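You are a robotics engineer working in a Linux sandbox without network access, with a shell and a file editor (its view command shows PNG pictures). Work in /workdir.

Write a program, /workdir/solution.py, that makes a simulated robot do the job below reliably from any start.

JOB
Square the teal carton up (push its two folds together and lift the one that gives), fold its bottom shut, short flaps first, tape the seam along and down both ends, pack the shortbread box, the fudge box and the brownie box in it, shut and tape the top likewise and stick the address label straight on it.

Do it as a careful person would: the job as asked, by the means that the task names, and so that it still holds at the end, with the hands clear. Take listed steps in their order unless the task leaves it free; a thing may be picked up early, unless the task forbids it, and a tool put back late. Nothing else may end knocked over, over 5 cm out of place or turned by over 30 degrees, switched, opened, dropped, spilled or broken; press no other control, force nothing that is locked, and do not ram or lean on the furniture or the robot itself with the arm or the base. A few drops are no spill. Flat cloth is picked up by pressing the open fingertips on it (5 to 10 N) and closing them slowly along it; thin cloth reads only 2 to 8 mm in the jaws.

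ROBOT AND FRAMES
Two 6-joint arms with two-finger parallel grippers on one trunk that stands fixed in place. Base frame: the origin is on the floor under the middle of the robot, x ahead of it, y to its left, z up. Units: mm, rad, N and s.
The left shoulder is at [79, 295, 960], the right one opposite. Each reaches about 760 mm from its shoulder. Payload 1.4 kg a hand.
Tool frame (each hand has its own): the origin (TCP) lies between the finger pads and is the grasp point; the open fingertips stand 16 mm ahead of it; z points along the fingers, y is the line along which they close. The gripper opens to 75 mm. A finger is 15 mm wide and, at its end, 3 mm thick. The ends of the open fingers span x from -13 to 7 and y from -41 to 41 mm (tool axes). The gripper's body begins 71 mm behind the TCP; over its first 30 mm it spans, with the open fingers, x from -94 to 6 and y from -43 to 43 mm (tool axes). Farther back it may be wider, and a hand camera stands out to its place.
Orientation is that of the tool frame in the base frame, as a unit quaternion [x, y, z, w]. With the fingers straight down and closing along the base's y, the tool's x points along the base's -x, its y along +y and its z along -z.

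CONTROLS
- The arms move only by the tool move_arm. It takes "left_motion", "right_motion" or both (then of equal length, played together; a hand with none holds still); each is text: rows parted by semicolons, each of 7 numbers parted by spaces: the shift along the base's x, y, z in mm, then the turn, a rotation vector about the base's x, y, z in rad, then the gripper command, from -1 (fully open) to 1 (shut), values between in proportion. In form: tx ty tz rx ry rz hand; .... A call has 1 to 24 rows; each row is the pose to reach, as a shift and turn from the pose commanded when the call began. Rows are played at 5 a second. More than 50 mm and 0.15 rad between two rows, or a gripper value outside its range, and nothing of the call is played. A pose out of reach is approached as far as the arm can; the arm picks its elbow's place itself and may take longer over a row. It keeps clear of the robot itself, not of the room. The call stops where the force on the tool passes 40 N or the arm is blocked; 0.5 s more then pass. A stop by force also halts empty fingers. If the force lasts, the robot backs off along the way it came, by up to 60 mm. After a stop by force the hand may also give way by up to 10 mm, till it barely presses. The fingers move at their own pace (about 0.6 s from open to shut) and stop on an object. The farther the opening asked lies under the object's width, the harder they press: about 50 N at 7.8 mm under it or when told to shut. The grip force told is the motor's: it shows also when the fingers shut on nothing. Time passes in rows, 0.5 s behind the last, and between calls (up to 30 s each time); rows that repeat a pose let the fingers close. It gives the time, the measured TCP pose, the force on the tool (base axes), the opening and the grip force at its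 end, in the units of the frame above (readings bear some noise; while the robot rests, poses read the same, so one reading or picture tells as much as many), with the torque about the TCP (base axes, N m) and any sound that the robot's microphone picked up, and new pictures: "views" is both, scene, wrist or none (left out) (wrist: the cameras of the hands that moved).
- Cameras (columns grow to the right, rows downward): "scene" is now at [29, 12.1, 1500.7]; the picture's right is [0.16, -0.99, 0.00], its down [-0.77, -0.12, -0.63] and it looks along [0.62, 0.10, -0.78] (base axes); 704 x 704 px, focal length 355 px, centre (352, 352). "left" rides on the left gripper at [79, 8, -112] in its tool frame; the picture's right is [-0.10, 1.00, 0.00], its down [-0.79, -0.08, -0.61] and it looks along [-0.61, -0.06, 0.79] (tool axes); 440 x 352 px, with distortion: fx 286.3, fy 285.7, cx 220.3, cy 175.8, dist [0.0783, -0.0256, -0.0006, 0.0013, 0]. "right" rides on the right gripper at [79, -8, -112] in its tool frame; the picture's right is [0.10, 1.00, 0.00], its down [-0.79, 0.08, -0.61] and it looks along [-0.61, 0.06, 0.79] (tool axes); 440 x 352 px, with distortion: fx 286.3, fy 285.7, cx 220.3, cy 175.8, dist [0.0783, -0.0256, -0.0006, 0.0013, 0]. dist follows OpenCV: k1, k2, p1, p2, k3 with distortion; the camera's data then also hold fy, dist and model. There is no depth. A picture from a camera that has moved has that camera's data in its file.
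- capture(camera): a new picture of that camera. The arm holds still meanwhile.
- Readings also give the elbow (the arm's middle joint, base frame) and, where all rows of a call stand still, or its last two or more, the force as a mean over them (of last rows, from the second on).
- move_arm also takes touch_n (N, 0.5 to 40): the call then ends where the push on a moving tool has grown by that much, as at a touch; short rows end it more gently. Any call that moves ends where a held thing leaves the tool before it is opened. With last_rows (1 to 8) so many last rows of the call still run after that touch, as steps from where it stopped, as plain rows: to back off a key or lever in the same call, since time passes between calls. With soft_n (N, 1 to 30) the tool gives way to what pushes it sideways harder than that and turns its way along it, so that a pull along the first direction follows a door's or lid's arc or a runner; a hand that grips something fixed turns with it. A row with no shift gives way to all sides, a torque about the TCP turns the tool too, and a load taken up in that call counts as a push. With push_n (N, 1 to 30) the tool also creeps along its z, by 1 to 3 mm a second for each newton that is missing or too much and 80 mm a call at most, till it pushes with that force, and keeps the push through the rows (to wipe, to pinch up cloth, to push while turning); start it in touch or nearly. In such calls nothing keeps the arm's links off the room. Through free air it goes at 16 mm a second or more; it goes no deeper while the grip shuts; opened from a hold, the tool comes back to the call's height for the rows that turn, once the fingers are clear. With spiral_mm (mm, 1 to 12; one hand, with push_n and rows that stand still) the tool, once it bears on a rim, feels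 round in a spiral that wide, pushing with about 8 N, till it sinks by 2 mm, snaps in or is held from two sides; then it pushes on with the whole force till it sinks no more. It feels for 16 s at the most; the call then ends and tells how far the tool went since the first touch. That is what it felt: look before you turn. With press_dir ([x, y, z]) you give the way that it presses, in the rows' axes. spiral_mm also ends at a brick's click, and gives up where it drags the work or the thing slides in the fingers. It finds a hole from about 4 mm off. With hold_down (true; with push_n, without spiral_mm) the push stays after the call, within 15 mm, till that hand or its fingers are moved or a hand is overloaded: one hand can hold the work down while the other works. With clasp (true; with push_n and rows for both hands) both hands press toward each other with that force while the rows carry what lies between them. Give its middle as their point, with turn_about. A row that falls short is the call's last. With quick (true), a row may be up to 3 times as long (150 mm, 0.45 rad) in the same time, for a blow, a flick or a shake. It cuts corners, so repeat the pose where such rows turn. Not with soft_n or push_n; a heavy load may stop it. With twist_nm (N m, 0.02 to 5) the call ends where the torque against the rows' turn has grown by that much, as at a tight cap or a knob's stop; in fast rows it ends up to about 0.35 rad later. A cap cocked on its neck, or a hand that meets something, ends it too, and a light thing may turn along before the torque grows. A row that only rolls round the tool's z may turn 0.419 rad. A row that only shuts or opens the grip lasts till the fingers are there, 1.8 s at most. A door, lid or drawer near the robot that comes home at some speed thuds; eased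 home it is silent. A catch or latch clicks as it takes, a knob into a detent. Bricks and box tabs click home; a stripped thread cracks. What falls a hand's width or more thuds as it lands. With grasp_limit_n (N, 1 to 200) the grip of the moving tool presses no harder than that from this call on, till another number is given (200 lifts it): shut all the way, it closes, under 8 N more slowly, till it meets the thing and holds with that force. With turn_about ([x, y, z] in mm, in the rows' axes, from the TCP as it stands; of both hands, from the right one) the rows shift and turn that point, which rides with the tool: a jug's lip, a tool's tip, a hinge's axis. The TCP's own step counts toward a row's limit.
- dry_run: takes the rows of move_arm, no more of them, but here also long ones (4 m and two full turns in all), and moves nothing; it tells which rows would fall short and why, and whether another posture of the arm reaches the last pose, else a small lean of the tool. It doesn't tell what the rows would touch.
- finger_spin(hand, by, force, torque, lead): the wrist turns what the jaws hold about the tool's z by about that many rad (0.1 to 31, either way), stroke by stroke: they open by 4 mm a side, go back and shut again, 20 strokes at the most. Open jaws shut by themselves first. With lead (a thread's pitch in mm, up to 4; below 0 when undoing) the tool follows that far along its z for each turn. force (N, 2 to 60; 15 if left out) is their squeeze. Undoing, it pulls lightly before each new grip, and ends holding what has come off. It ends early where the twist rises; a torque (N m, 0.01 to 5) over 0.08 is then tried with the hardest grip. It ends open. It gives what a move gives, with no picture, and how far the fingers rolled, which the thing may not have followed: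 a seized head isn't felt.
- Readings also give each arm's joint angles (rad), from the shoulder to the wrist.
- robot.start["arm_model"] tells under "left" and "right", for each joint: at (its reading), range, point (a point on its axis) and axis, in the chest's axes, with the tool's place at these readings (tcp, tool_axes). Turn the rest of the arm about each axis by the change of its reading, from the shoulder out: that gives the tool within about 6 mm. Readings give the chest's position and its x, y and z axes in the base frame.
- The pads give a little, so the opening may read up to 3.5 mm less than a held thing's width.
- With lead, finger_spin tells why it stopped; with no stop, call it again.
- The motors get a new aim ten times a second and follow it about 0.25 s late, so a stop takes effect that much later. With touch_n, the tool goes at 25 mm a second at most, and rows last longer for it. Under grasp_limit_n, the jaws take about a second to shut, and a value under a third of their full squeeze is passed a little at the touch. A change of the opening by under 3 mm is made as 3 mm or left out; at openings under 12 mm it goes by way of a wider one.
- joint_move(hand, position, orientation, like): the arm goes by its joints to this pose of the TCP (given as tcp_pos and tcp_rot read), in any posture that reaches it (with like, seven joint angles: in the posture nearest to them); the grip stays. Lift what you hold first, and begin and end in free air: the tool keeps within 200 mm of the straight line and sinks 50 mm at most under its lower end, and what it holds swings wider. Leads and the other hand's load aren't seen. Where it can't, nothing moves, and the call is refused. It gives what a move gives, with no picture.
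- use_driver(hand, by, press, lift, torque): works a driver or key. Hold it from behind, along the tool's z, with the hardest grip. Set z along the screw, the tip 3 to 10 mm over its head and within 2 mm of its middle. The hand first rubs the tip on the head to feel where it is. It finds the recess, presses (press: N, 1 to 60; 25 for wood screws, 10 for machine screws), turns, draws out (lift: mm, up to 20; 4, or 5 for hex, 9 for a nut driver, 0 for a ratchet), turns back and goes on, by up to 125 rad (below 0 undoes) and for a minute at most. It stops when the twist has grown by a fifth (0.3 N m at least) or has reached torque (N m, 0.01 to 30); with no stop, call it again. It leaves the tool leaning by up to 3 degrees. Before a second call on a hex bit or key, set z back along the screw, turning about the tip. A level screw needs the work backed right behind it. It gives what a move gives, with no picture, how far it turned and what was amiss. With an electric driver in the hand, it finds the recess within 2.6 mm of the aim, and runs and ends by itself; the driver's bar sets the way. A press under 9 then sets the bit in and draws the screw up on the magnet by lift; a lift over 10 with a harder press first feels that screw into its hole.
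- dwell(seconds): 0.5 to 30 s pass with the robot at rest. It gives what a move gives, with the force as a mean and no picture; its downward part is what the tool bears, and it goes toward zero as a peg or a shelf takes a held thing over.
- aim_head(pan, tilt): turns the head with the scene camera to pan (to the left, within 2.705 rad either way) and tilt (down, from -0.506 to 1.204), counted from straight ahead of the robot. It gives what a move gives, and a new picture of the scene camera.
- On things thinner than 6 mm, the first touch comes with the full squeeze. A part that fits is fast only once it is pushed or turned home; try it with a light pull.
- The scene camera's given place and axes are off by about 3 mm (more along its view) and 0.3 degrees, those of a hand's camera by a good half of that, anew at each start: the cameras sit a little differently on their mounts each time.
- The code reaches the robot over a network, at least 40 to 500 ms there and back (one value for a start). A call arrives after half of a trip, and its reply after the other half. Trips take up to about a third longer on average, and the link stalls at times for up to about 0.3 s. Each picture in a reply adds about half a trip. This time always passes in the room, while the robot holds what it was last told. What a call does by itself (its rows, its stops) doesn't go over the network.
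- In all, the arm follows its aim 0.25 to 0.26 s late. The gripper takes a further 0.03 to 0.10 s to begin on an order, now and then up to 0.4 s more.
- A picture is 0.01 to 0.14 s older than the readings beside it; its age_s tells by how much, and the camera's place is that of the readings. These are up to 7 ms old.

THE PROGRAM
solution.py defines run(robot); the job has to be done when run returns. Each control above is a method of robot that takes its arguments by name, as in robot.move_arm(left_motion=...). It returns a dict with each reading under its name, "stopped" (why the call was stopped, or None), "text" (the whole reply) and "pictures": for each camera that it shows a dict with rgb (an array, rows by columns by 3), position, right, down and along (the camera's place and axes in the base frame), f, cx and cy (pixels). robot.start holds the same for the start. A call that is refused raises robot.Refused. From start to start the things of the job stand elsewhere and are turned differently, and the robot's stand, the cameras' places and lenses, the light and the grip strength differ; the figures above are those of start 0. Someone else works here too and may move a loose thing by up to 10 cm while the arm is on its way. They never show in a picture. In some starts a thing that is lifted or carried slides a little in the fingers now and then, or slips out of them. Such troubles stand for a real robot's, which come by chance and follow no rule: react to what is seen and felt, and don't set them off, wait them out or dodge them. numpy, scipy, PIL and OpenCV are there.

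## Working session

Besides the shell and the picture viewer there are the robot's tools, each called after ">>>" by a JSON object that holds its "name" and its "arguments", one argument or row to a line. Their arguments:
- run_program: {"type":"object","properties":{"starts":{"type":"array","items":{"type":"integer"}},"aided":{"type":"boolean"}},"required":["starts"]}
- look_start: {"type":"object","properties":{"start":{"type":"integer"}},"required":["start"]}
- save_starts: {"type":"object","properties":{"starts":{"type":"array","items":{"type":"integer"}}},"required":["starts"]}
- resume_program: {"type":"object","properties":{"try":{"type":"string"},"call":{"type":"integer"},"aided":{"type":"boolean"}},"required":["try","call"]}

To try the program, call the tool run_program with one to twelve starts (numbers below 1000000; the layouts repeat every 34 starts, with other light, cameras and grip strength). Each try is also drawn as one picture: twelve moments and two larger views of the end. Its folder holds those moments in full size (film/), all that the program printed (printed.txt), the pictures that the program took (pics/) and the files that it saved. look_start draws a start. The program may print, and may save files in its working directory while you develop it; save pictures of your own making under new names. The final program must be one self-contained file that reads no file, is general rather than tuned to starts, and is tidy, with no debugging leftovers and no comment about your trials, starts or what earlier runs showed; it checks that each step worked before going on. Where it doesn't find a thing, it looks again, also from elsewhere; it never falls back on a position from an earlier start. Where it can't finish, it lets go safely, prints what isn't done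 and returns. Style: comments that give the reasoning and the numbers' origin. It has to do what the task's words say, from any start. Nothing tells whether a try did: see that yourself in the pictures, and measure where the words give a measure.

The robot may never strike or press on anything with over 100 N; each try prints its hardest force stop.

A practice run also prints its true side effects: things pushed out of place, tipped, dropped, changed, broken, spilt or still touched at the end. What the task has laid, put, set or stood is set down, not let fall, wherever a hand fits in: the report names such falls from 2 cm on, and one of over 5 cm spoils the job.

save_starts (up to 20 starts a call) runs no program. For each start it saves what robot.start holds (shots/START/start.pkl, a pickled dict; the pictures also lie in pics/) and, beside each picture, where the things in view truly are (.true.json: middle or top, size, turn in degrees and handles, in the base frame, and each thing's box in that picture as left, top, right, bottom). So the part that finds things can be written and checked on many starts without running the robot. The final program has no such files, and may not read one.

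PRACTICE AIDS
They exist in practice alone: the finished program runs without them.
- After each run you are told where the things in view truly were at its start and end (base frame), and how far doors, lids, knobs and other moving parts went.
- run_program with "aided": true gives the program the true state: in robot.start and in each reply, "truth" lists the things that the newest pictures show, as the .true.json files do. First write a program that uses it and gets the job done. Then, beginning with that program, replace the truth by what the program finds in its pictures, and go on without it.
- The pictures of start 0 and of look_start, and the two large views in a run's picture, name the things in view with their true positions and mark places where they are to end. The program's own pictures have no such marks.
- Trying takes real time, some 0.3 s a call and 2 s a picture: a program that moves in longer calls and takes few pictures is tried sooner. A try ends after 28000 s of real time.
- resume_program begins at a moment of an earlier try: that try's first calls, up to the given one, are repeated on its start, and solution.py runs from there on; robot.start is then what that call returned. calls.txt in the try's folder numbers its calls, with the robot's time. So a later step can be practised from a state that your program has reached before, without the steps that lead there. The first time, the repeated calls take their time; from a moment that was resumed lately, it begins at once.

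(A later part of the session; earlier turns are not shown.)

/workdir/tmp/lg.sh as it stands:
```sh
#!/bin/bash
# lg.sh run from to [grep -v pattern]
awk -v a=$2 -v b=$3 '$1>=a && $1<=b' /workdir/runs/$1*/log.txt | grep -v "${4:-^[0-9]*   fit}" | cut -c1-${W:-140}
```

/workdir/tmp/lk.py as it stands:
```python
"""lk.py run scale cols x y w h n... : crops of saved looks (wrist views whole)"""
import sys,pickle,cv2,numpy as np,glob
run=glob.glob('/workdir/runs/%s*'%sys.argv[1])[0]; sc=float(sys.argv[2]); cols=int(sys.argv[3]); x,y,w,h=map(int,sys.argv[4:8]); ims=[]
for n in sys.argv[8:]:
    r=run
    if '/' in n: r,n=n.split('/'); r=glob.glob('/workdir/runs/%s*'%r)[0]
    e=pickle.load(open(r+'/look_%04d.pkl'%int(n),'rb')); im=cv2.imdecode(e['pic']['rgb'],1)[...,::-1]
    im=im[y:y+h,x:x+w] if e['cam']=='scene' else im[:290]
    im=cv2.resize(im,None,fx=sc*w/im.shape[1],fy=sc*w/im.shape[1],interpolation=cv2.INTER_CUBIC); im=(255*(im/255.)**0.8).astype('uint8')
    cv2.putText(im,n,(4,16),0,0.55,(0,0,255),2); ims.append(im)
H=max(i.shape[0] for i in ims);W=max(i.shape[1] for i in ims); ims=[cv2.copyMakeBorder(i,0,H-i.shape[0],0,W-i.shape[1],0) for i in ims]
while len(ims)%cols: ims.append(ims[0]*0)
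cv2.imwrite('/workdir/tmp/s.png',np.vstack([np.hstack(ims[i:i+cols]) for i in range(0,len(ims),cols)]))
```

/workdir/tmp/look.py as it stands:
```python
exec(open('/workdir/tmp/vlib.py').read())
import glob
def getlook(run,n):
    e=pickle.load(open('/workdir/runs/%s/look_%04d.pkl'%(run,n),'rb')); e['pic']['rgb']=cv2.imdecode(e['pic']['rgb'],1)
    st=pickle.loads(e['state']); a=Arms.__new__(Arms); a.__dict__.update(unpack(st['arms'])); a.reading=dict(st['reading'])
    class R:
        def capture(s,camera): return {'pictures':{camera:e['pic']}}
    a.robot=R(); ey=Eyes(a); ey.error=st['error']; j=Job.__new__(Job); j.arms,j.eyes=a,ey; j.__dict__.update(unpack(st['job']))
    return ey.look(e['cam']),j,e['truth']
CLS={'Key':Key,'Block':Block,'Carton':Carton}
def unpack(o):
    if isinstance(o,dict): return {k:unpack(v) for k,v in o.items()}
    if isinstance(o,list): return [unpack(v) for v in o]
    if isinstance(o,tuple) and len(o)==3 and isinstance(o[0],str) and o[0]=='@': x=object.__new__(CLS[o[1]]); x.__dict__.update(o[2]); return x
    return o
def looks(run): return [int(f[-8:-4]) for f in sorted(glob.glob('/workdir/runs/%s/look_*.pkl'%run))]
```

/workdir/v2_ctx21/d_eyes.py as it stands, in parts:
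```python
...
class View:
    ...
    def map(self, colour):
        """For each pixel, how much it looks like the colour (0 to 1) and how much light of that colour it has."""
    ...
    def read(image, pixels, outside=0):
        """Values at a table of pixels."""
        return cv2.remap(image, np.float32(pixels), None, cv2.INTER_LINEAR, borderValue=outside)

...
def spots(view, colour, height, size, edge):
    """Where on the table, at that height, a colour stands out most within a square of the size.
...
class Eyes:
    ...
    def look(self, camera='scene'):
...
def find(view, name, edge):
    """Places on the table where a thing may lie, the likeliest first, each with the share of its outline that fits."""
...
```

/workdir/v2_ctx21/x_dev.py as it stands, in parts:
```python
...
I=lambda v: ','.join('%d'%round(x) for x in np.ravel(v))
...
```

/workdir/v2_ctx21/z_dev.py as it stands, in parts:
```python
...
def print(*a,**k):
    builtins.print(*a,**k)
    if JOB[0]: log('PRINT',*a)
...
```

```bash
cd /workdir; cat v2/d_eyes.py | sed -n 1,330p
```

```text
# ------------------------------------------------------------------ vision
# A thing is a list of parts: (block, colour of its two z faces, colour of its other faces).
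# It is found by laying that model over the picture and drawing its outline onto the colour edges.

# Hue and its spread (degrees) and the saturation that counts in full, measured after white balance.
COLOURS = {'teal': (180, 28, 0.3), 'yellow': (47, 18, 0.3), 'pink': (335, 30, 0.14), 'blue': (211, 28, 0.2),
           'red': (2, 20, 0.3), 'tan': (29, 20, 0.25)}


def project(lens, eye, R, points):
    fx, fy, cx, cy, (k1, k2, p1, p2, k3) = lens
    local = (points - eye) @ R
    u, v = np.moveaxis(local[..., :2] / np.maximum(local[..., 2:], 1), -1, 0)
    r2 = np.minimum(u * u + v * v, 1.5)
    gain = 1 + r2 * (k1 + r2 * (k2 + r2 * k3))
    return np.stack([fx * (u * gain + 2 * p1 * u * v + p2 * (r2 + 2 * u * u)) + cx,
                     fy * (v * gain + 2 * p2 * u * v + p1 * (r2 + 2 * v * v)) + cy], -1)


def first_hit(eye, rays, parts):
    """The colour that each ray meets first ('' for none), how many ray lengths away, and on which part."""
    R = vec([b.R for b, *_ in parts])
    start = vec([(eye - b.middle) @ b.R for b, *_ in parts])[:, None]
    half = vec([b.size / 2 for b, *_ in parts])[:, None]
    along = rays @ R + 1e-12
    enter, leave = (-np.sign(along) * half - start) / along, (np.sign(along) * half - start) / along
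    depth = np.where((enter.max(2) < leave.min(2)) & (enter.max(2) > 0), enter.max(2), np.inf)
    nearest, each = depth.argmin(0), np.arange(len(rays))
    colours = np.array([part[1:] for part in parts], 'U8')[nearest, 1 * (enter[nearest, each].argmax(1) != 2)]
    return np.where(np.isfinite(depth.min(0)), colours, ''), depth.min(0), nearest


class View:
    """A picture with its camera's corrected place; hidden marks the pixels that the arms cover."""

    def __init__(self, picture, eye, R):
        self.eye, self.R = eye, R
        # The given centre counts from the picture's corner, the array from its first pixel's middle.
        self.lens = (picture['f'], picture.get('fy', picture['f']), picture['cx'] - 0.5, picture['cy'] - 0.5, picture.get('dist', [0] * 5))
        rgb = cv2.GaussianBlur(np.float32(picture['rgb']), (0, 0), 0.6)
        # The table, the fingers and the walls are grey: they give the white balance.
        sample = rgb[::4, ::4].reshape(-1, 3)
        grey = sample[(np.ptp(sample, axis=1) < 0.25 * sample.max(1)) & (sample.min(1) > 60) & (sample.max(1) < 245)]
        cast = np.median(grey / grey.mean(1, keepdims=True), 0) if len(grey) > 100 else np.ones(3)
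        # Highlights are squeezed toward pure white whatever the cast, so they are spread out again first.
        self.rgb = np.float32(np.stack([np.interp(rgb[..., i], (0, 190, 235, 255), (0, 190 / k, 245 / k ** 0.6, 300)) for i, k in enumerate(cast)], -1))
        self.hidden = np.zeros(rgb.shape[:2], np.uint8)
        self.maps = {}

    def pixels(self, points):
        return project(self.lens, self.eye, self.R, points)

    def hide_balls(self, centres, radii):
        depth = (centres - self.eye) @ self.R[:, 2]
        for centre, radius, d in zip(centres, radii, depth):
            if d > radius + 20:
                size = self.lens[0] * (radius + 8) * norm(centre - self.eye) / d ** 2
                cv2.circle(self.hidden, tuple(np.int32(self.pixels(centre)).tolist()), int(size), 1, -1)

    def hide_hull(self, points):
        hull = cv2.convexHull(np.int32(self.pixels(points)))
        cv2.fillConvexPoly(self.hidden, hull, 1)
        cv2.polylines(self.hidden, [hull], True, 1, 9)

    def map(self, colour):
        """For each pixel, how much it looks like the colour (0 to 1) and how much light of that colour it has."""
        if colour not in self.maps:
            r, g, b = cv2.split(self.rgb)
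            across, up, bright = r - (g + b) / 2, 0.866 * (g - b), (r + g + b) / 3
            strength = np.hypot(across, up) / (bright + 15)
            if colour == 'white':
                like = np.clip(1.5 - strength / 0.16, 0, 1) * np.clip(bright / 255, 0, 1) ** 2
                light = np.minimum(np.minimum(r, g), b) ** 3 / 255 ** 2  # the feeder under the label is nearly as bright
            else:
                hue, spread, full = COLOURS[colour]
                off = wrap(np.degrees(np.arctan2(up, across)) - hue, 360) / spread
                like = np.clip(1.5 - 1.5 * off ** 2, 0, 1) * np.clip(1.4 * strength / full - 0.4, 0, 1)
                light = across * np.cos(rad(hue)) + up * np.sin(rad(hue))
                if colour == 'teal':  # in daylight the bright table is bluish enough to outdo the dark card
                    light = light - abs(up)
            self.maps[colour] = np.float32(like), np.float32(np.maximum(light, 0))
        return self.maps[colour]

    @staticmethod
    def read(image, pixels, outside=0):
        """Values at a table of pixels."""
        return cv2.remap(image, np.float32(pixels), None, cv2.INTER_LINEAR, borderValue=outside)

    def seen(self, pixels):
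        return self.read(self.hidden, pixels, 1) == 0

    def outline(self, parts, spacing):
        """Points on the parts' edges, about so many pixels apart, that border on one of the colours.

        Gives for each its part, its place in that part, the way out of the colour (3D, one pixel long) and the colour.
        """
        owner, local, along = [], [], []
        for i, (block, *_) in enumerate(parts):
            scale = self.lens[0] / norm(block.middle - self.eye)
            for k in range(3):
                count = int(round(block.size[k] * scale / spacing))
                shares = (np.arange(count) + 0.5) / max(count, 1) - 0.5
                points = [np.roll([s, a, b], k) for s in shares for a in (-0.5, 0.5) for b in (-0.5, 0.5)]
                owner, local, along = owner + [i] * len(points), local + points, along + [block.R[:, k]] * len(points)
        owner, local = np.array(owner, int), vec(local).reshape(-1, 3)
        rays = places(parts, owner, local) - self.eye
        out = unit(np.cross(vec(along).reshape(-1, 3), rays)) * norm(rays)[:, None] / self.lens[0]
        (plus, d1, _), (minus, d2, _) = [first_hit(self.eye, rays + s * 0.05 * out, parts) for s in (1, -1)]
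        on_top = abs(np.minimum(d1, d2) - 1) < 0.002
        found = []
        for sign, inner, outer in ((1, minus, plus), (-1, plus, minus)):
            # Narrow gaps don't show, and narrow strips of a part mostly lie in the shade; but a flap's pale cut edge does show.
            within, _, part = first_hit(self.eye, rays - sign * 5 * unit(out), parts)
            beside, beyond = [first_hit(self.eye, rays + sign * far * out, parts)[0] for far in (0.9, 2.5)]
            keep = on_top & ~np.isin(inner, ('', 'cut')) & (inner != outer) & (within == inner) & (part == owner) & ((beyond != inner) | (beside == 'cut'))
            found.append((owner[keep], local[keep], sign * out[keep], inner[keep]))
        return [np.concatenate(column) for column in zip(*found)]

    def edges(self, parts, reach, spacing=6):
        """Where the outline's points are in the picture, looking so many pixels to both sides.

        Gives part, place, normal, the pixel found, and whether one was.
        """
        owner, local, out, colour = self.outline(parts, spacing)
        points = places(parts, owner, local)
        here = self.pixels(points)
        normal = unit(self.pixels(points + out) - here)
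        steps = np.arange(-reach - 3, reach + 3.1, 0.5)
        lines = here[:, None] + steps[:, None] * normal[:, None]
        keep = self.seen(lines)[:, len(steps) // 2 - 6:len(steps) // 2 + 7].all(1) if len(lines) else np.zeros(0, bool)
        owner, local, normal, here, lines, colour = [v[keep] for v in (owner, local, normal, here, lines, colour)]
        if not len(lines):
            return owner, local, normal, here, np.zeros(0, bool)
        like, light = np.zeros((2,) + lines.shape[:2])
        for name in set(colour):
            like[colour == name], light[colour == name] = [self.read(m, lines[colour == name]) for m in self.map(name)]

        def mean(values, side):
            return sum(values[:, 6 + side * k:len(steps) - 6 + side * k] for k in (1, 2, 3, 4)) / 4
        drop = mean(like, -1) * (mean(light, -1) - mean(light, 1)) / (mean(light, -1) + 15)
        drop = drop * self.seen(lines + 3 * normal[:, None])[:, 6:-6]
        best = np.argmax(drop * (1 - 0.3 * abs(steps[6:-6]) / reach), 1)
        # To a fraction of a pixel, the edge is the centre of the light's fall nearby.
        around = best[:, None] + np.arange(1, 11)
        fall = np.minimum(np.diff(np.take_along_axis(light, around, 1), axis=1), 0) ** 2 + 1e-6
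        shift = (fall * (steps[around[:, 1:]] - 0.25)).sum(1) / fall.sum(1)
        return owner, local, normal, here + shift[:, None] * normal, drop[np.arange(len(best)), best] > 0.15

    def likeness(self, parts, moves, grain=1.0):
        """How well the picture shows the parts' outline, for each of the moves (functions of points)."""
        owner, local, out, colour = self.outline(parts, 8 * grain)
        points, total, count = places(parts, owner, local), 0, 0
        for name in set(colour):
            like = cv2.GaussianBlur(self.map(name)[0], (0, 0), 1.2 * grain)
            inner, outer = [self.pixels(moves((points + s * grain * out)[colour == name])) for s in (-1.5, 3.5)]
            seen = self.seen(inner) & self.seen(outer)
            total = total + (seen * (self.read(like, inner) - self.read(like, outer))).sum(1)
            count = count + seen.sum(1)
        return total / np.maximum(count, 0.6 * len(points) + 1)

    def coverage(self, parts):
        """The share of the parts' outline that is in the picture and not behind an arm."""
        owner, local, *_ = self.outline(parts, 6)
        return self.seen(self.pixels(places(parts, owner, local))[None]).mean() if len(owner) else 0.0

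    def amount(self, colour, points):
        """How much the visible ones of these points look like the colour."""
        pixels = self.pixels(vec(points).reshape(1, -1, 3))
        seen = self.seen(pixels)
        return (self.read(self.map(colour)[0], pixels) * seen).sum() / max(seen.sum(), 1)


def places(parts, owner, local):
    middle, R, size = [vec([getattr(b, key) for b, *_ in parts])[owner] for key in ('middle', 'R', 'size')]
    return middle + (R @ (local * size)[..., None])[..., 0]


def refine(views, stage, first, doubt, reaches, grain=0.5, start=None):
    """The numbers that lay the model best over the pictures, and for each the share of its outline that is there.

    stage(x) gives the parts, and may place the views' cameras; doubt tells how well the first guess is known.
    """
    first, doubt = vec(first), vec(doubt)
    x = vec(first if start is None else start)
    for reach in reaches:
        parts = stage(x)
        edges = [view.edges(parts, reach) for view in views]

        def misses(x):
            parts = stage(x)
            return np.concatenate([((view.pixels(places(parts, owner, local)) - pixel) * normal).sum(1)
                                   for view, (owner, local, normal, pixel, _) in zip(views, edges)])
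        miss, found = misses(x), np.concatenate([e[4] for e in edges])
        slope = np.column_stack([(misses(x + 0.001 * d) - miss) * 1000 for d in np.diag(doubt)])
        step = np.zeros(len(x))
        for scale in np.geomspace(reach, max(grain, reach / 4), 6):
            weight = found / (1 + ((miss + slope @ step) / scale) ** 2) / (3 * grain) ** 2  # neighbours err alike
            step = -np.linalg.solve(slope.T * weight @ slope + np.eye(len(x)), slope.T * weight @ miss + (x - first) / doubt)
        x = x + step * doubt
    good = np.split(found & (abs(misses(x)) < 2.4 * grain), np.cumsum([len(e[4]) for e in edges])[:-1])
    return x, vec([g.sum() / max(len(g), 12) for g in good])


def search(view, model, around, span, turn, grain):
    """The likeliest x, y and yaw for model(x, y, yaw), within span (mm) and turn (rad) of a guess: one for each range of yaws."""
    middle = vec(*around[:2], TABLE)
    pace = 2.5 * grain * norm(middle - view.eye) / view.lens[0]
    size = max(norm(b.corners()[:, :2] - around[:2]).max() for b, *_ in model(*around))
    line = np.linspace(-span, span, 2 * int(span / pace) + 1)
    shifts = vec([[x, y, 0] for x in line for y in line])
    yaws = around[2] + np.linspace(-turn, turn, 2 * int(turn * size / pace) + 1)
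    found = []
    for group in np.array_split(yaws, min(len(yaws), 1 + int(6 * turn))):  # the outline hardly changes within a third of a radian
        parts = model(*around[:2], group.mean())
        for yaws in np.array_split(group, 1 + len(group) * len(shifts) // 20000):
            turns = spin(2, group.mean() - yaws)
            like = view.likeness(parts, lambda p: (((p - middle) @ turns)[:, None] + middle + shifts[:, None]).reshape(-1, *p.shape), grain)
            like = like - np.tile(0.02 * (norm(shifts) / span) ** 2, len(yaws))  # where the picture leaves it open, the guess holds
            i, j = divmod(np.argmax(like), len(shifts))
            found.append((np.max(like), *(around[:2] + shifts[j, :2]), yaws[i]))
    return vec(sorted(found, reverse=True))[:, 1:]


def spots(view, colour, height, size, edge):
    """Where on the table, at that height, a colour stands out most within a square of the size.

    In glare the table's own rim looks white, so white counts only well within it.
    """
    x, y = np.meshgrid(np.arange(edge - 20, edge + DEPTH + 20, 4.0), np.arange(-720, 560, 4.0), indexing='ij')
    pixels = view.pixels(np.stack([x, y, np.full_like(x, TABLE + height)], -1))
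    like = view.read(view.map(colour)[0], pixels) * view.seen(pixels)
    amount = cv2.blur(like, (size // 4,) * 2, borderType=cv2.BORDER_CONSTANT)
    amount = cv2.GaussianBlur(amount - cv2.blur(like, (size // 2,) * 2, borderType=cv2.BORDER_REPLICATE), (0, 0), size / 24)
    if colour == 'white':
        amount[(x < edge + 100) | (y < -300)] = 0
    found = []
    while len(found) < 4 and amount.max() > 0.015:
        i = np.unravel_index(amount.argmax(), x.shape)
        found.append((x[i], y[i]))
        amount[np.hypot(x - x[i], y - y[i]) < 0.8 * size] = 0
    return found


def fit(view, model, around, span, turn):
    """x, y and yaw of a thing that lies near a guess, and the share of its visible outline that fits the picture."""
    grain = max(1, 1.5 * view.lens[0] / norm(vec(*around[:2], TABLE) - view.eye))  # no finer than 1.5 mm

    def stage(v):  # a flat view also shows by how much its camera's height is off
        return [(block.placed(v[3] * Z, np.eye(3)), *colours) for block, *colours in model(*v[:3])]
    found = [refine([view], stage, np.r_[first, 0], (10, 10, 0.2, 1.5), np.int32(grain * vec(5, 3, 2.4)), 0.6 * grain)
             for first in search(view, model, vec(around), span, turn, grain)[:4]]
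    x, shares = max(found, key=lambda fitted: fitted[1][0])
    return x[:3], shares[0]


def table_edge(view):
    """The x of the table's front edge, where the dark floor gives way to the light top."""
    x, y = np.meshgrid(np.arange(170, 480, 2.0), np.arange(-450, 450, 6.0), indexing='ij')
    light = view.read(view.rgb.max(2), view.pixels(np.stack([x, y, np.full_like(x, TABLE)], -1)))
    profile = np.median(light, 1)
    return x[3 + np.argmax(profile[6:] / (profile[:-6] + 30)), 0]


def mount(hand):
    """A hand camera's place and axes in the tool's axes, from the fingertips, as the robot's data give them."""
    place = vec(79, 7.9 * SIDE[hand], -128.3)
    along = vec(0, 0, -25.6) - place
    return place, axes(along, x=cross(along, Z))


FINGER = vec([[x, y, -back] for back, x0 in ((0, -8), (22, -25), (70, -92)) for x in (x0, 7) for y in (0, 3 + 0.29 * back)])
LIMB_BALLS = vec([[0, 0, z, 62] for z in (0, 70, 140, 210)])  # the upper arm


class Eyes:
    """The three cameras. The scene camera's head is aimed once, so that its error stays the same."""

    def __init__(self, arms):
        self.arms = arms
        self.error = {camera: np.zeros(6) for camera in ('scene',) + HANDS}  # of each one's place and axes

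    def place(self, view):
        (eye, R), error = view.given, self.error[view.camera]
        if view.camera != 'scene':
            tip, tool = forward(view.camera, view.joints + self.arms.zero[view.camera])
            place, turn = mount(view.camera)
            eye, R = tip + tool @ place, tool @ turn
        view.eye, view.R = eye + R @ error[:3], R @ from_vector(error[3:])

    def look(self, camera='scene'):
        arms = self.arms
        picture = arms.note(arms.robot.capture(camera=camera))['pictures'][camera]
        view = View(picture, vec(picture['position']), axes(vec(picture['along']), x=vec(picture['right'])))
        view.camera, view.given = camera, (view.eye, view.R)
        view.joints = None if camera == 'scene' else arms.read_joints(camera)
        self.place(view)
        for hand in HANDS:
            q, width = arms.joints(hand), arms.opening(hand)
            (top, upper), _, _, (tip, R) = links(hand, q)
            for side in (-1, 1):
                if camera in (hand, 'scene') or (tip - view.eye) @ view.R[:, 2] > 110:
                    view.hide_hull(tip + ((FINGER + width / 2 * Y) * (1, side, 1)) @ R.T)
            if hand == camera:
                view.hidden[266:] = 1  # the gripper's body
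            else:
                view.hide_balls(arm_balls(hand, q[None], vec([width]))[0], np.minimum(RADII, 52))
                view.hide_balls(top + LIMB_BALLS[:, :3] @ upper.T, LIMB_BALLS[:, 3])
        return view

    def calibrate(self, views, flat):
        """The joints' zero errors and the cameras', from pictures of the flat carton."""
        errors = *self.error.values(), *self.arms.zero.values()

        def stage(x):
            for error, value in zip(errors, x[3:].reshape(5, 6)):
                error[:] = value
            for view in views:
                self.place(view)
            return carton_parts(flat.but(x=x[0], y=x[1], yaw=x[2]))
        # The scene camera is up to 25 mm off along its view. Its one picture counts as four, since its edges are the sharpest.
        scene, camera, joints = np.r_[3, 3, 15, rad([0.3] * 3)], np.r_[1.2, 1.2, 1.8, rad([0.15] * 3)], rad([1, 1, 1, 2.5, 2.5, 3.5])
        doubt = np.r_[20, 20, 0.05, scene, camera, camera, joints, joints]
        first = np.r_[flat.x, flat.y, flat.yaw, np.zeros(30)]
        x, shares = refine(views + views[:1] * 3, stage, first, doubt, (40, 30, 20, 12, 8, 6, 5), 1.5, first + np.r_[0, 0, 0, np.ravel(errors)])
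        stage(x)
        return flat.but(x=x[0], y=x[1], yaw=x[2]), shares
```

```bash
cd /workdir; W=150 tmp/lg.sh 123_start192 50 90 'carton [0-9]' | head -30;  W=150 tmp/lg.sh 123_start173 30 230 'carton [0-9]' | head -60; ls runs/123_start192/look_00[4-9]* runs/123_start192/look_01[01]* | sed 's/.*look_//; s/.pkl//' | tr '\n' ' '
```

```text
51   fit left 30 455,24,75 0.59 1.00
54   fit right 30 454,33,-106 0.80 0.98
54 locate fudge box 454,33,-106 true 460,30,756,75,0
60   fit right 30 270,223,-91 0.63 1.00
64   fit left 30 266,236,118 0.00 1.00
66   fit left 30 256,212,-90 0.29 1.00
69   fit left 30 276,52,-91 0.27 1.00
71   fit left 30 257,-169,-144 0.51 1.00
74   fit right 30 402,-509,75 0.15 0.82
77   fit right 30 255,-191,-233 0.43 0.96
79   fit right 30 267,-224,-94 0.18 0.92
83   fit left 30 577,38,9 0.42 0.79
87   fit right 30 266,-372,-90 0.41 0.89
89   fit right 30 394,150,45 0.02 0.85
32   fit left 30 483,50,0 1.00 1.00
32 locate label 483,50,0 true 493,45,815,0
37   fit left 30 270,-3,-79 1.00 0.75
37 locate shortbread box 270,-3,-79 true 281,-4,759,100,0
41   fit right 30 403,-48,-8 0.98 0.91
41 locate fudge box 403,-48,-8 true 406,-51,756,-8,0
46   fit right 30 227,259,83 0.00 1.00
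64 PRINT trying again: the brownie box was not found
64 LET_GO
97 calib 368,-279 y-90 t0 s2 f0,0,0,0 true 375,-280 y-90 t0 s2 f0,0,0,0 100,100,100,99,100,100,91,100,100,100,100,100 [ 0.2  0.8 -7.8] [0.7 0.3 0.  4.
101   fit left 30 481,50,0 1.00 0.98
101 locate label 481,50,0 true 493,45,815,0
106   fit left 30 269,-2,100 1.00 0.81
106 locate shortbread box 269,-2,100 true 281,-4,759,100,0
110   fit right 30 400,-48,-8 0.96 0.91
110 locate fudge box 400,-48,-8 true 406,-51,756,-8,0
115   fit right 30 225,245,84 0.00 1.00
133 PRINT trying again: the brownie box was not found
133 LET_GO
166 calib 369,-279 y-90 t0 s2 f0,0,0,0 true 375,-280 y-90 t0 s2 f0,0,0,0 100,100,100,99,100,100,100,100,100,100,100,100 [ 0.1  0.4 -6.9] [ 0.8  0.4 -0
170   fit left 30 482,49,0 1.00 0.95
170 locate label 482,49,0 true 493,45,815,0
175   fit left 30 269,-4,100 1.00 0.77
175 locate shortbread box 269,-4,100 true 281,-4,759,100,0
179   fit right 30 403,-48,-8 0.96 0.91
179 locate fudge box 403,-48,-8 true 406,-51,756,-8,0
184   fit right 30 227,245,84 0.00 1.00
196   fit right 30 571,-174,-90 0.58 0.83
199   fit right 30 555,-166,91 1.00 0.85
199 locate brownie box 555,-166,91 true 560,-170,758,-90,0
204   fit right 30 417,-582,5 0.93 1.00
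204   fit right 30 413,-581,5 0.89 1.00
204 locate tape gun 417,-582,5 true 410,-578,769,5
229 calib 368,-279 y-89 t0 s2 f0,0,0,0 true 375,-280 y-90 t0 s2 f0,0,0,0 100,100,100,99,100,99,100,100,100,96,96,97,76,100,100,96,100,100,100,100 [ 0.
230    plan_swing ('-86,74,43,50,27', -1, '49,13,55,18,101,48,63,39,81,89,84,34,41,56,90,20,75,50')
230    plan_pry 25,3,14,16,14,81,12,32,19,12
230    plan_swing ('-62,76,28,50,29', -1, '63,21,38,27,102,53,71,36,81,87,97,32,44,53,97,35,75,50')
230    plan_pry 72,33,33,-3,-12,74,35,24,37,8
230    plan_swing ('-69,85,29,50,26', -1, '69,42,40,29,101,57,68,42,80,86,101,37,41,57,100,31,75,42')
230    plan_pry 52,43,34,2,-15,84,43,31,37,8
230 ===== 1 make room 579.4
230 PIVOT_GUN
230    plan_pivot 45,75,83,125,40
0041 0044 0046 0048 0051 0054 0057 0060 0064 0066 0069 0071 0074 0077 0079 0083 0087 0089 0091 0094 0097 0099 0103 0107 0110 0114 0117 0119 
```

```bash
cd /workdir; sed -n 330,463p v2/d_eyes.py; ls runs/123_start173/look_00[456]* | sed 's/.*look_//; s/.pkl//' | tr '\n' ' '; python3 tmp/lk.py 123_start192 2 3 200 200 280 190 57 60 83 107 110 114 123_start173/44 123_start173/196 123_start173/199
```

```text
def look_key(hand, at, turn, dip, distance, roll, width=0.0):
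    """A hand's camera looks at a point: over the shut fingers, or between the open ones."""
    sight = heading(azimuth(at - shoulder(hand)) + turn, dip)
    R = axes(sight, x=-Z) @ spin(2, roll) @ spin(1, rad(37.7 if width else 21))
    return Key(at - distance * sight - R @ mount(hand)[0], R, width)


def plan_look(at, distance, blocks, screens, avoid):
    """The hand and key for a steep view of a point, past the screens, and from elsewhere than the places to avoid."""
    def margins(hand, v):
        key = look_key(hand, at, *v)
        eye = key.p + key.R @ mount(hand)[0]
        free = min([b.distance(np.linspace(at, eye, 8)[1:]).min() for b in screens], default=99)
        anew = min([norm(unit(eye - at) - unit(other - at)) for other in avoid], default=1)
        return np.r_[rate({hand: [key]}, blocks, spare=0) - 10, 35 * v[1], 35 + (distance - v[2]) / 4, free - 25, 10 + 40 * anew]
    firsts = [(0, 0.8), (0, 1.2)] + [(-0.8, 0.9), (0.8, 0.9)] * bool(avoid)
    choices = [(hand, [*first, distance, 0], [-1.2, 0.6, distance - 20, -1.5], [1.2, 1.5, distance + 80, 1.5]) for hand in HANDS for first in firsts]
    hand, v, _ = best_of(margins, choices, 50, 2)
    return hand, look_key(hand, at, *v)


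def calibration_keys(hand, flat, blocks, near):
    """Views of the flat carton, whole or of its corners, from postures that differ as much as may be."""
    rng = np.random.default_rng(0)
    points = [flat.middle + near * flat.R @ vec(*rng.choice((-1, 1), 2) * (150, 95), 0) for _ in range(300)]
    ways = rng.uniform([-1.2, 0.65, 200 if near else 300, -1.9], [1.2, 1.45, 240 if near else 380, 1.9], (300, 4))
    keys = [look_key(hand, at, *way, 75) for at, way in zip(points, ways)]
    q, _, room = solve(hand, keys)
    good = [i for i in np.flatnonzero(room > 0.2) if rate({hand: [keys[i]]}, blocks, spare=0).min() > 20]
    chosen = [good[np.argmin(norm(q[good] - q[good].mean(0)))]]
    while len(chosen) < 4:
        chosen.append(good[np.argmax(cdist(q[good], q[chosen]).min(1))])
    return [keys[i] for i in chosen]


def carton_parts(c):
    """The carton's panels; the four flaps of a shut end show as one."""
    shut = [end for end in (BOTTOM, TOP) if min(c.flaps[end, wall] for wall in WALLS) > rad(85)]
    R = axes(c.R[:, 1], x=c.R[:, 0])
    # The one on the table is only seen from inside; it must not cover the walls' lower edges.
    lids = [Block(c.middle + end * RIM['long'] * R[:, 2], R, vec(LONG, SHORT, CARD) + vec(2, 2, 0) * CARD * (end * R[2, 2] > -0.5)) for end in shut]
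    panels = [(b, 'teal', 'cut' if c.turns and name not in WALLS else '') for name, b in c.panels().items() if name[0] not in shut]
    return [(block, 'teal', '') for block in lids] + panels


def disc(middle, radius, height):
    """A wheel about z, as six spokes."""
    return [Block(middle, spin(2, a), (1.97 * radius, 0.53 * radius, height)) for a in np.arange(6) * np.pi / 6]


# The handle's edges are rounded, so it looks thinner than it is.
GUN_PARTS = ([(Block(HANDLE.middle, HANDLE.R, (122, 20, 29)), 'red', 'red')] + [(b, 'red', 'red') for b in disc((-113, 58, 2), 36, 50)]
             + [(b, 'tan', '') for b in disc((-113, 58, 0), 55, 48)])


def gun_parts(roller, G):
    return [(block.placed(roller, G), *colours) for block, *colours in GUN_PARTS]


# What is looked for on the table: its model, its colour with the height and width at which that lies, and how it may be turned.
LOOKS = {'carton': (lambda *v: carton_parts(flat_at(*v)), 'teal', 8, 260, -np.pi / 2, rad(50)),
         'tape gun': (lambda *v: gun_parts(*gun_at(*v)), 'red', 50, 120, 0.5, np.pi / 2),
         'handle': (lambda *v: handle_parts(*by_handle(*v)), 'red', 45, 64, 0.5, np.pi / 2),
         'label': (lambda *v: [(label_at(*v), 'white', '')], 'white', 75, 64, 0, rad(45)),
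         'tray': (lambda *v: [(tray_at(*v), 'tan', 'tan')], 'tan', 16, 200, 0, rad(10))}
for box, paint in zip(BOXES, ('yellow', 'pink', 'blue')):
    LOOKS[box] = (lambda *v, box=box, paint=paint: [(box_at(box, *v), paint, paint)], paint, 25, 80, 0, np.pi / 2)


def handle_parts(*place):
    """From close by only the gun's handle is to be trusted: the roll's face may mirror the light."""
    return gun_parts(*gun_at(*place))[:1]


def by_handle(x, y, yaw):
    """The place of the gun whose handle lies at x, y."""
    return vec(x, y, yaw) + spin(2, yaw) @ (GUN_CENTRE - HANDLE.middle)


def fit_whole(view, model, *where):
    """As fit, but what is out of sight counts as missing."""
    place, share = fit(view, model, *where)
    return place, share * view.coverage(model(*place))


def find(view, name, edge):
    """Places on the table where a thing may lie, the likeliest first, each with the share of its outline that fits."""
    model, colour, height, size, yaw, turn = LOOKS[name]
    found = [fit_whole(view, model, (*spot, yaw), 0.2 * size + 15, turn) for spot in spots(view, colour, height, size, edge)]
    if name == 'tape gun' and max([share for _, share in found], default=0) < 0.5:
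        found += [(by_handle(*place), 0.8 * share) for place, share in find(view, 'handle', edge)]
    return sorted([f for f in found if f[1] > 0.2], key=lambda f: -f[1])


def confirm(view, name, guess):
    """The same from a hand's camera, near a guess. The gun's round roll fits at any yaw and may be washed out, so its handle decides."""
    place, share = fit_whole(view, LOOKS[name][0], guess, 30, np.pi / 2 if name in BOXES else 0.3)
    if name != 'tape gun':
        return place, share
    if view.coverage(handle_parts(*place)) > 0.5:
        share = min(share, 0.3 + fit(view, handle_parts, place, 8, 0.05)[1])
    alone, good = fit_whole(view, handle_parts, guess, 30, 0.3)
    return (place, share) if share > 0.7 * good else (alone, 0.7 * good)


def fit_carton(view, c, span, turn):
    """The carton near where it is thought to be, with the angles of the flaps that stand up.

    Until its short flaps are folded, it may spring back out of square.
    """
    flaps = [name for name, angle in c.flaps.items() if c.turns % 2 and name[0] == upper_end(c) and angle < rad(65)]
    flaps += [(BOTTOM, 'back')] * bool(c.turns == 0 and c.flaps[BOTTOM, 'back'])
    loose = (BOTTOM, 'left') in flaps or (c.turns == 0 and c.shear > rad(15))

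    def state(x, y, yaw, shear=c.shear, *angles):
        return c.but(yaw=yaw, shear=shear, flaps={**c.flaps, **dict(zip(flaps, angles))}).moved_to(vec(x, y))
    place = search(view, lambda *v: carton_parts(state(*v)), vec(*c.middle[:2], c.yaw), span, turn, 1.5)[0]
    x, shares = refine([view], lambda v: carton_parts(state(*v)), np.r_[place, c.shear, [c.flaps[name] for name in flaps]],
                       np.r_[10, 10, 0.1, 0.1 if loose else 1e-4, [0.12] * len(flaps)], (7, 5, 3, 2), 0.6)
    return state(*x), shares[0]


def likeliest(view, states, span, turn):
    """Of several states of the carton, the one that fits best; in a near tie, the first."""
    fits = [fit_carton(view, c, span, turn) for c in states]
    return max(fits, key=lambda fitted: fitted[1] + 0.03 * (fitted is fits[0]))


def has_moved(c, before, now):
    """Whether the scene camera sees teal beyond where it saw the carton before. Arms that have come into view only ever hide some."""
    was = np.uint8((before.map('teal')[0] > 0.25) | (before.hidden > 0))
    cv2.fillConvexPoly(was, cv2.convexHull(np.int32(before.pixels(np.vstack([b.corners() for b in c.blocks()])))), 1)
    return ((now.map('teal')[0] > 0.7) & (cv2.dilate(was, np.ones((7, 7), np.uint8)) == 0)).sum() > 100  # a shift by 15 mm
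0041 0043 0046 0048 0051 0053 0056 0058 0060 0062 0064 0068 Traceback (most recent call last):
  File "/workdir/tmp/lk.py", line 7, in <module>
    e=pickle.load(open(r+'/look_%04d.pkl'%int(n),'rb')); im=cv2.imdecode(e['pic']['rgb'],1)[...,::-1]
                  ~~~~^^^^^^^^^^^^^^^^^^^^^^^^^^^^^^^^
FileNotFoundError: [Errno 2] No such file or directory: '/workdir/runs/123_start173/look_0044.pkl'
```

View /workdir/tmp/s.png

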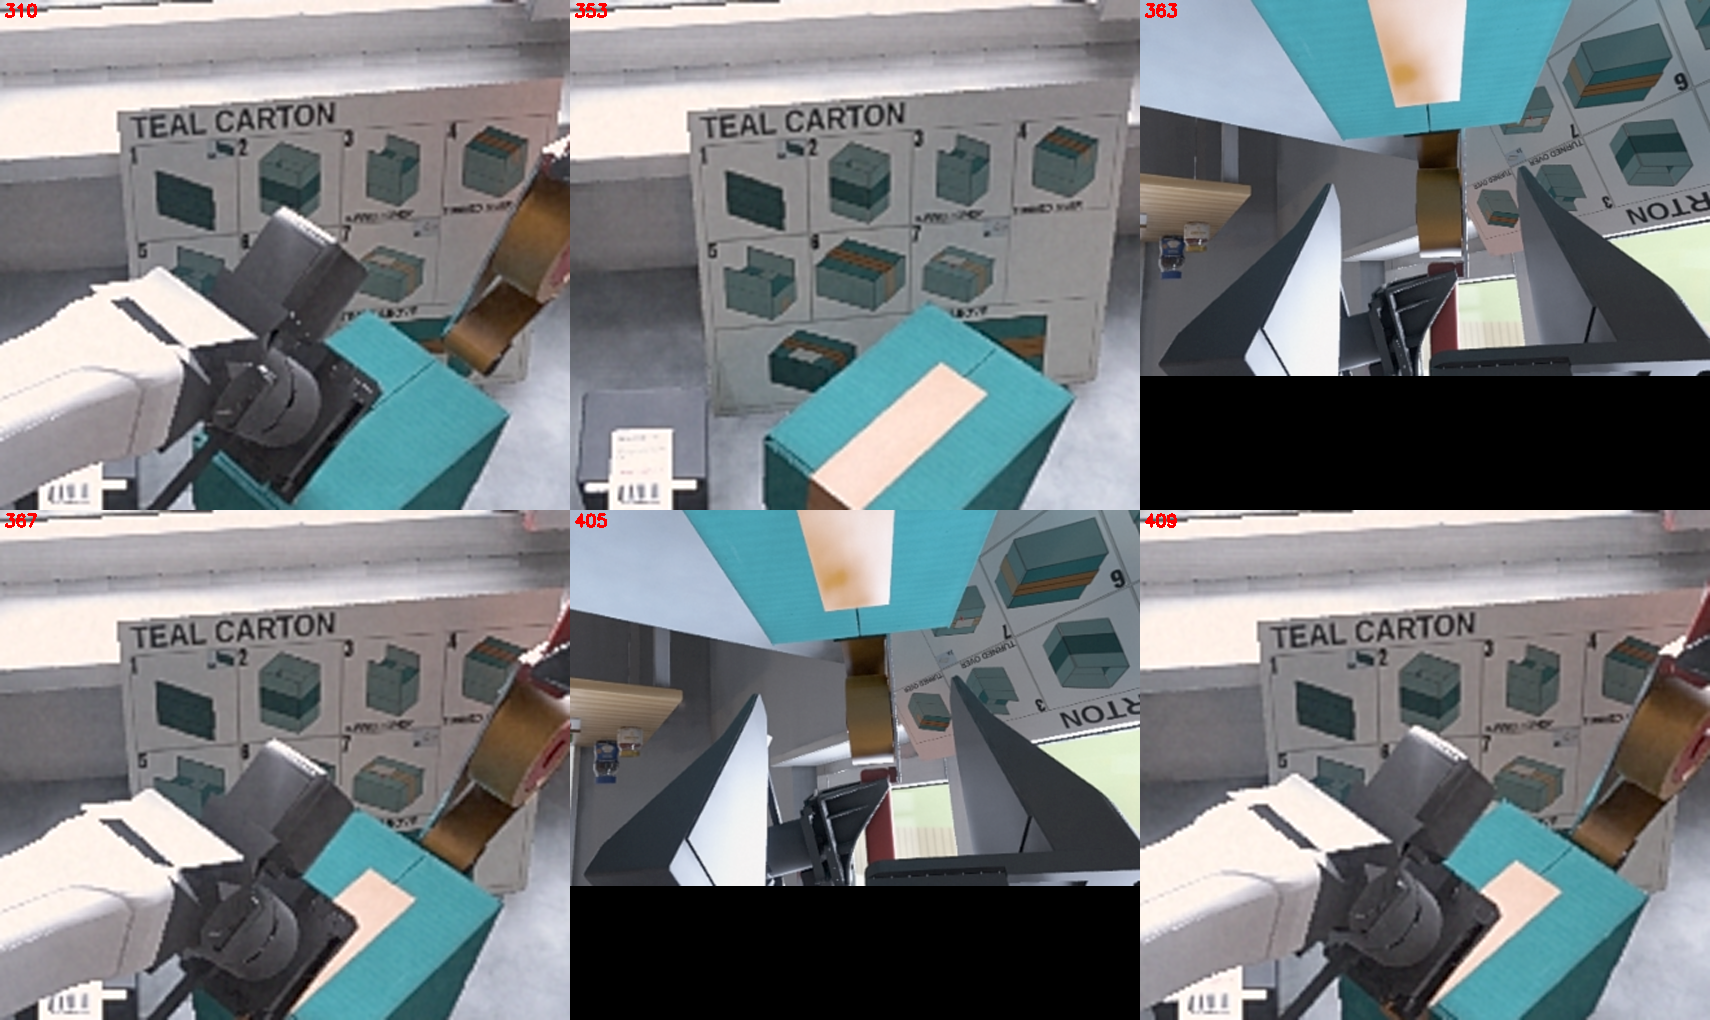

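```bash
cd /workdir; python3 tmp/lk.py 123_start192 1.7 3 200 200 280 190 57 60 83 107 110 114 123_start173/43 123_start173/196 123_start173/199
```

```text
(no output)
```

View /workdir/tmp/s.png

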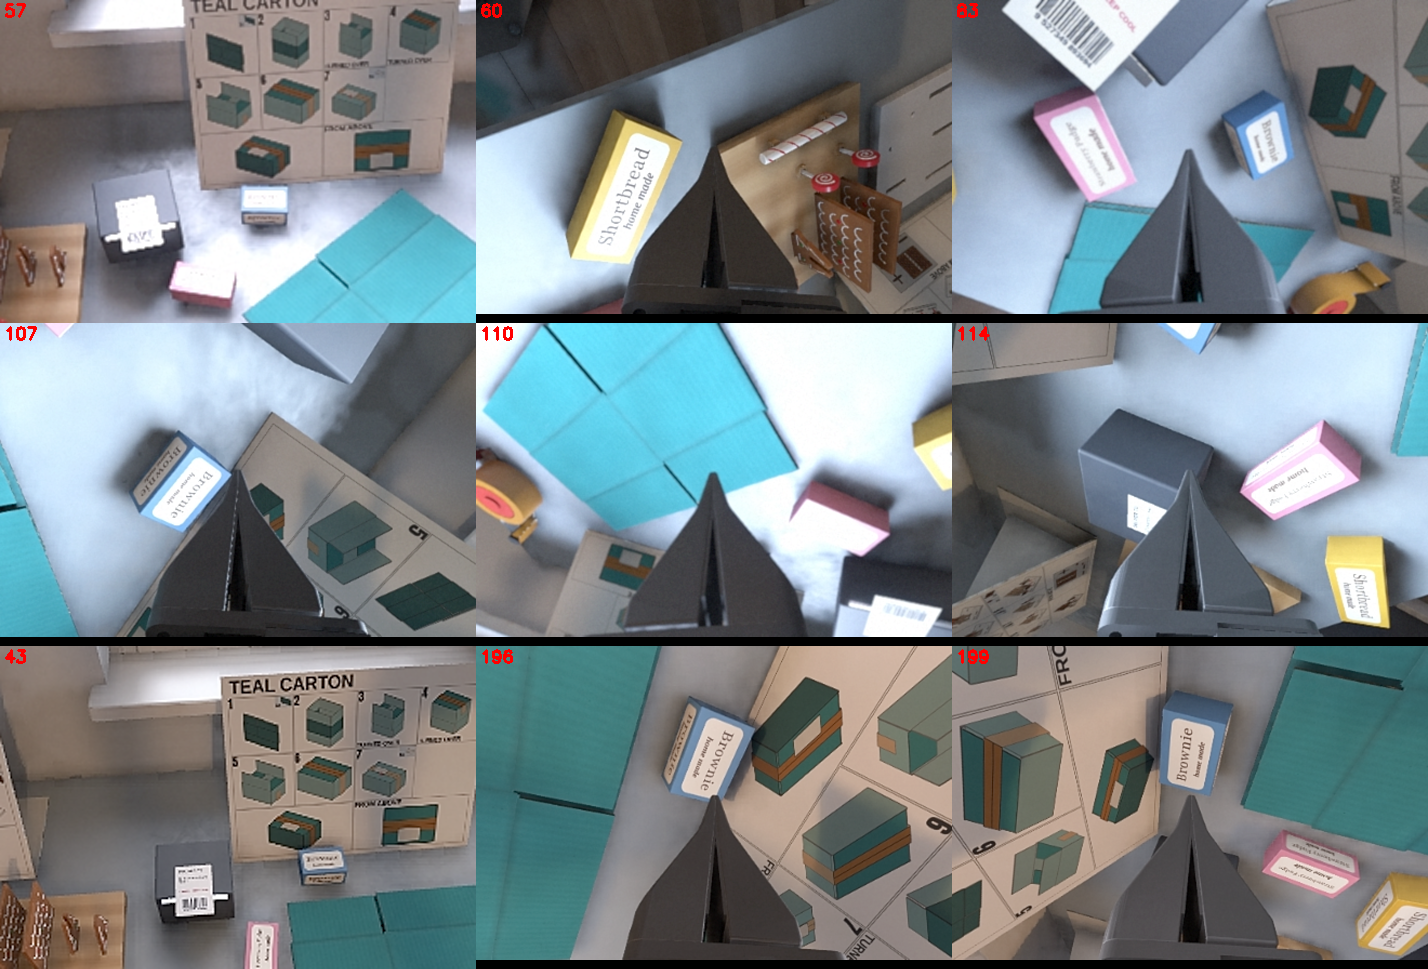

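```bash
cd /workdir; export OMP_NUM_THREADS=1; cat tmp/vlib.py; python3 - <<'E'
exec(open('/workdir/tmp/look.py').read())
ims=[]
for run,n in [('123_start192',57),('123_start173',43),('123_start192',83),('123_start192',107),('123_start192',60),('123_start173',196)]:
    v,job,T=getlook(run,n)
    print(run,n,job.edge,T.get('brownie box',{}).get('centre'),[I(s) for s in spots(v,'blue',25,80,job.edge)],[(I(p*(1,1,57)),round(s,2)) for p,s in find(v,'brownie box',job.edge)])
    L=v.map('blue')[0]; rgb=np.uint8(np.clip(v.rgb,0,255))[...,::-1]
    a=np.hstack([rgb,cv2.cvtColor(np.uint8(255*L),cv2.COLOR_GRAY2BGR)]) if v.camera!='scene' else np.hstack([rgb[180:450,100:540],cv2.cvtColor(np.uint8(255*L),cv2.COLOR_GRAY2BGR)[180:450,100:540]])
    ims.append(a[:270])
cv2.imwrite('tmp/s.png',np.vstack([np.hstack(ims[i:i+2]) for i in (0,2,4)]))
E
```

```text
exec(open('/workdir/tmp/lib2.py').read()); exec(open('/workdir/v2/x_dev.py').read())
def load(d):
    D=pickle.load(open(d+'/data.pkl','rb'))
    for e in D: e['pic']['rgb']=cv2.imdecode(e['pic']['rgb'],1); e['T']={t['name']:t for t in e['truth'] or []}
    return D
def given(p): return vec(p['position']),axes(vec(p['along']),x=vec(p['right']))
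def draw(v,parts,reach=3,sc=2,box=None):
    im=cv2.resize(np.uint8(np.clip(v.rgb*np.where(v.hidden[...,None],0.5,1),0,255))[...,::-1].copy(),None,fx=sc,fy=sc,interpolation=cv2.INTER_CUBIC)
    o,l,n,px,f=v.edges(parts,reach); h=v.pixels(places(parts,o,l)); P=lambda p: tuple(np.int32((p+0.5)*sc*16-8).tolist())
    for a,b,g in zip(h,px,f):
        if g: cv2.line(im,P(a),P(b),(0,255,255),1,16,4)
        cv2.circle(im,P(a),16,(255,0,255) if g else (0,0,255),-1,16,4)
    return im if box is None else im[int(box[1]*sc):int(box[3]*sc),int(box[0]*sc):int(box[2]*sc)]
def sheet(ims,cols,out='/workdir/tmp/s.png'):
    H=max(i.shape[0] for i in ims);W=max(i.shape[1] for i in ims); ims=[cv2.copyMakeBorder(i,0,H-i.shape[0],0,W-i.shape[1],0) for i in ims]
    while len(ims)%cols: ims.append(ims[0]*0)
    cv2.imwrite(out,np.vstack([np.hstack(ims[i:i+cols]) for i in range(0,len(ims),cols)]))
class Replay:
    "arms stand-in for a saved picture"
    def __init__(s): s.zero={h:np.zeros(6) for h in HANDS}; s.robot=s
    def capture(s,camera): return {'pictures':{camera:s.e['pic']}}
    def note(s,r): return r
    def read_joints(s,h): return s.e['q'][h]
    def joints(s,h): return s.e['q'][h]+s.zero[h]
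    def opening(s,h): return s.e['w'][h]
def see(eyes,e): eyes.arms.e=e; return eyes.look(e['cam'])
def calib(d,verbose=True):
    D=load(d); eyes=Eyes(Replay()); E=[e for e in D if e['tag'] in('first','cal')]; V=[see(eyes,e) for e in E]; c0=true_flat(D); t=time.time()
    c,sh=eyes.calibrate(V,find_flat(V[0])[0])
    if verbose: print(d[-7:],'%.1fs'%(time.time()-t),vec(c.x-c0.x,c.y-c0.y,np.degrees(c.yaw-c0.yaw)),I(sh*100),*[e[:3].round(1) for e in eyes.error.values()],'\n   ',*[np.degrees(eyes.arms.zero[h]) for h in HANDS])
    return D,eyes,V,c

def true_flat(D):
    P={}
    for e in D:
        for n,t in e['T'].items():
            w=n.split()
            if not n.startswith('teal carton') or 'centre' not in t: continue
            if n.endswith('flap'): P[(TOP if w[3]=='top' else BOTTOM),w[2]]=t['centre']
            elif n.endswith('wall'): P[w[2]]=t['centre']
            elif n=='teal carton': P['front']=t['centre']
    def res(v):
        B=Carton(*v).panels(); return np.ravel([B[k].middle[:2]-p[:2] for k,p in P.items()])
    r=least_squares(res,[400,-100,-1.5]); assert r.fun.std()<1,r.fun
    return Carton(*r.x)
def drawres(v,parts,reach=3,sc=1.2,mag=6):
    im=cv2.resize(np.uint8(np.clip(v.rgb,0,255))[:280,:,::-1].copy(),None,fx=sc,fy=sc,interpolation=cv2.INTER_CUBIC)
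    o,l,n,px,f=v.edges(parts,reach); h=v.pixels(places(parts,o,l)); P=lambda p: tuple(np.int32((p+0.5)*sc*16-8).tolist())
    for a,b,g in zip(h,px,f):
        if g: cv2.line(im,P(a),P(a+(b-a)*mag),(0,0,255),1,16,4)
        else: cv2.circle(im,P(a),16,(255,0,0),-1,16,4)
    return im
def find_flat(view): return [flat_at(*find(view,'carton',table_edge(view))[0][0])]
def shot(n):
    s=pickle.load(open('/workdir/shots/%d/start.pkl'%n,'rb')); a=Arms.__new__(Arms); a.reading=s
    e=dict(tag='start',cam='scene',pic=s['pictures']['scene'],q={h:a.read_joints(h) for h in HANDS},w={h:75 for h in HANDS},T=LAY[n%34]); return e
def true_xy(T,name):
    if name in BOXES and name in T: return vec(*T[name]['centre'][:2],rad(T[name]['yaw'])),np.pi
    if name=='label' and 'address label' in T: t=T['address label']; return vec(*t['centre'][:2],rad(t['yaw']+90)),2*np.pi
    if name=='tape gun' and 'red tape gun' in T: t=T['red tape gun']; G=spin(2,rad(t['yaw'])); return vec(*(vec(t['centre'])+G@(GUN_CENTRE-vec(-141,46,0)))[:2],rad(t['yaw'])),2*np.pi
    if name=='tray' and 'swirl lollipop' in T: p=T['swirl lollipop']['centre']; return vec(p[0]+62,p[1],0),np.pi
    return None,None
RUNS=['075_start24','075_start39','075_start48','075_start65','074_start24','074_start45','074_start9']
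def dataset(d):
    import os
    D=load('runs/'+d); eyes=Eyes(Replay()); f='/workdir/tmp/cal_%s.pkl'%d
    if not os.path.exists(f):
        D,eyes,V,c=calib('runs/'+d,0); pickle.dump((eyes.error,eyes.arms.zero),open(f,'wb'))
    eyes.error,eyes.arms.zero=pickle.load(open(f,'rb'))
    T={}
    for e in D[::-1]: T.update(e['T'])
    out=[]
    for e in D: T={**T,**e['T']}; out.append((e,see(eyes,e),T))
    return out
123_start192 57 240.0 [599.0, -75.0, 758.0] ['268,216', '380,164', '268,292', '264,72'] [('267,215,-89', np.float64(0.64)), ('277,63,-4', np.float64(0.5)), ('376,173,-2', np.float64(0.4)), ('267,269,-88', np.float64(0.36))]
123_start173 43 194.0 [560.0, -170.0, 758.0] ['226,252', '250,420', '234,120', '226,188'] [('227,259,3', np.float64(0.4)), ('229,87,2', np.float64(0.32)), ('217,200,90', np.float64(0.3))]
123_start192 83 240.0 [599.0, -75.0, 758.0] ['340,-12', '588,20', '588,-168', '592,-232'] [('607,-187,-90', np.float64(0.33)), ('577,38,9', np.float64(0.33)), ('607,-253,89', np.float64(0.28))]
123_start192 107 240.0 [599.0, -75.0, 758.0] ['496,-44', '580,-192', '580,12', '536,-144'] [('598,-7,81', np.float64(0.31))]
123_start192 60 240.0 [599.0, -75.0, 758.0] ['272,224', '272,72', '272,292', '276,356'] [('270,223,89', np.float64(0.63)), ('271,278,88', np.float64(0.29)), ('272,335,89', np.float64(0.25))]
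123_start173 196 188.0 [560.0, -170.0, 758.0] ['564,-160', '444,-268', '508,-256', '516,-364'] [('571,-174,90', np.float64(0.48))]
```

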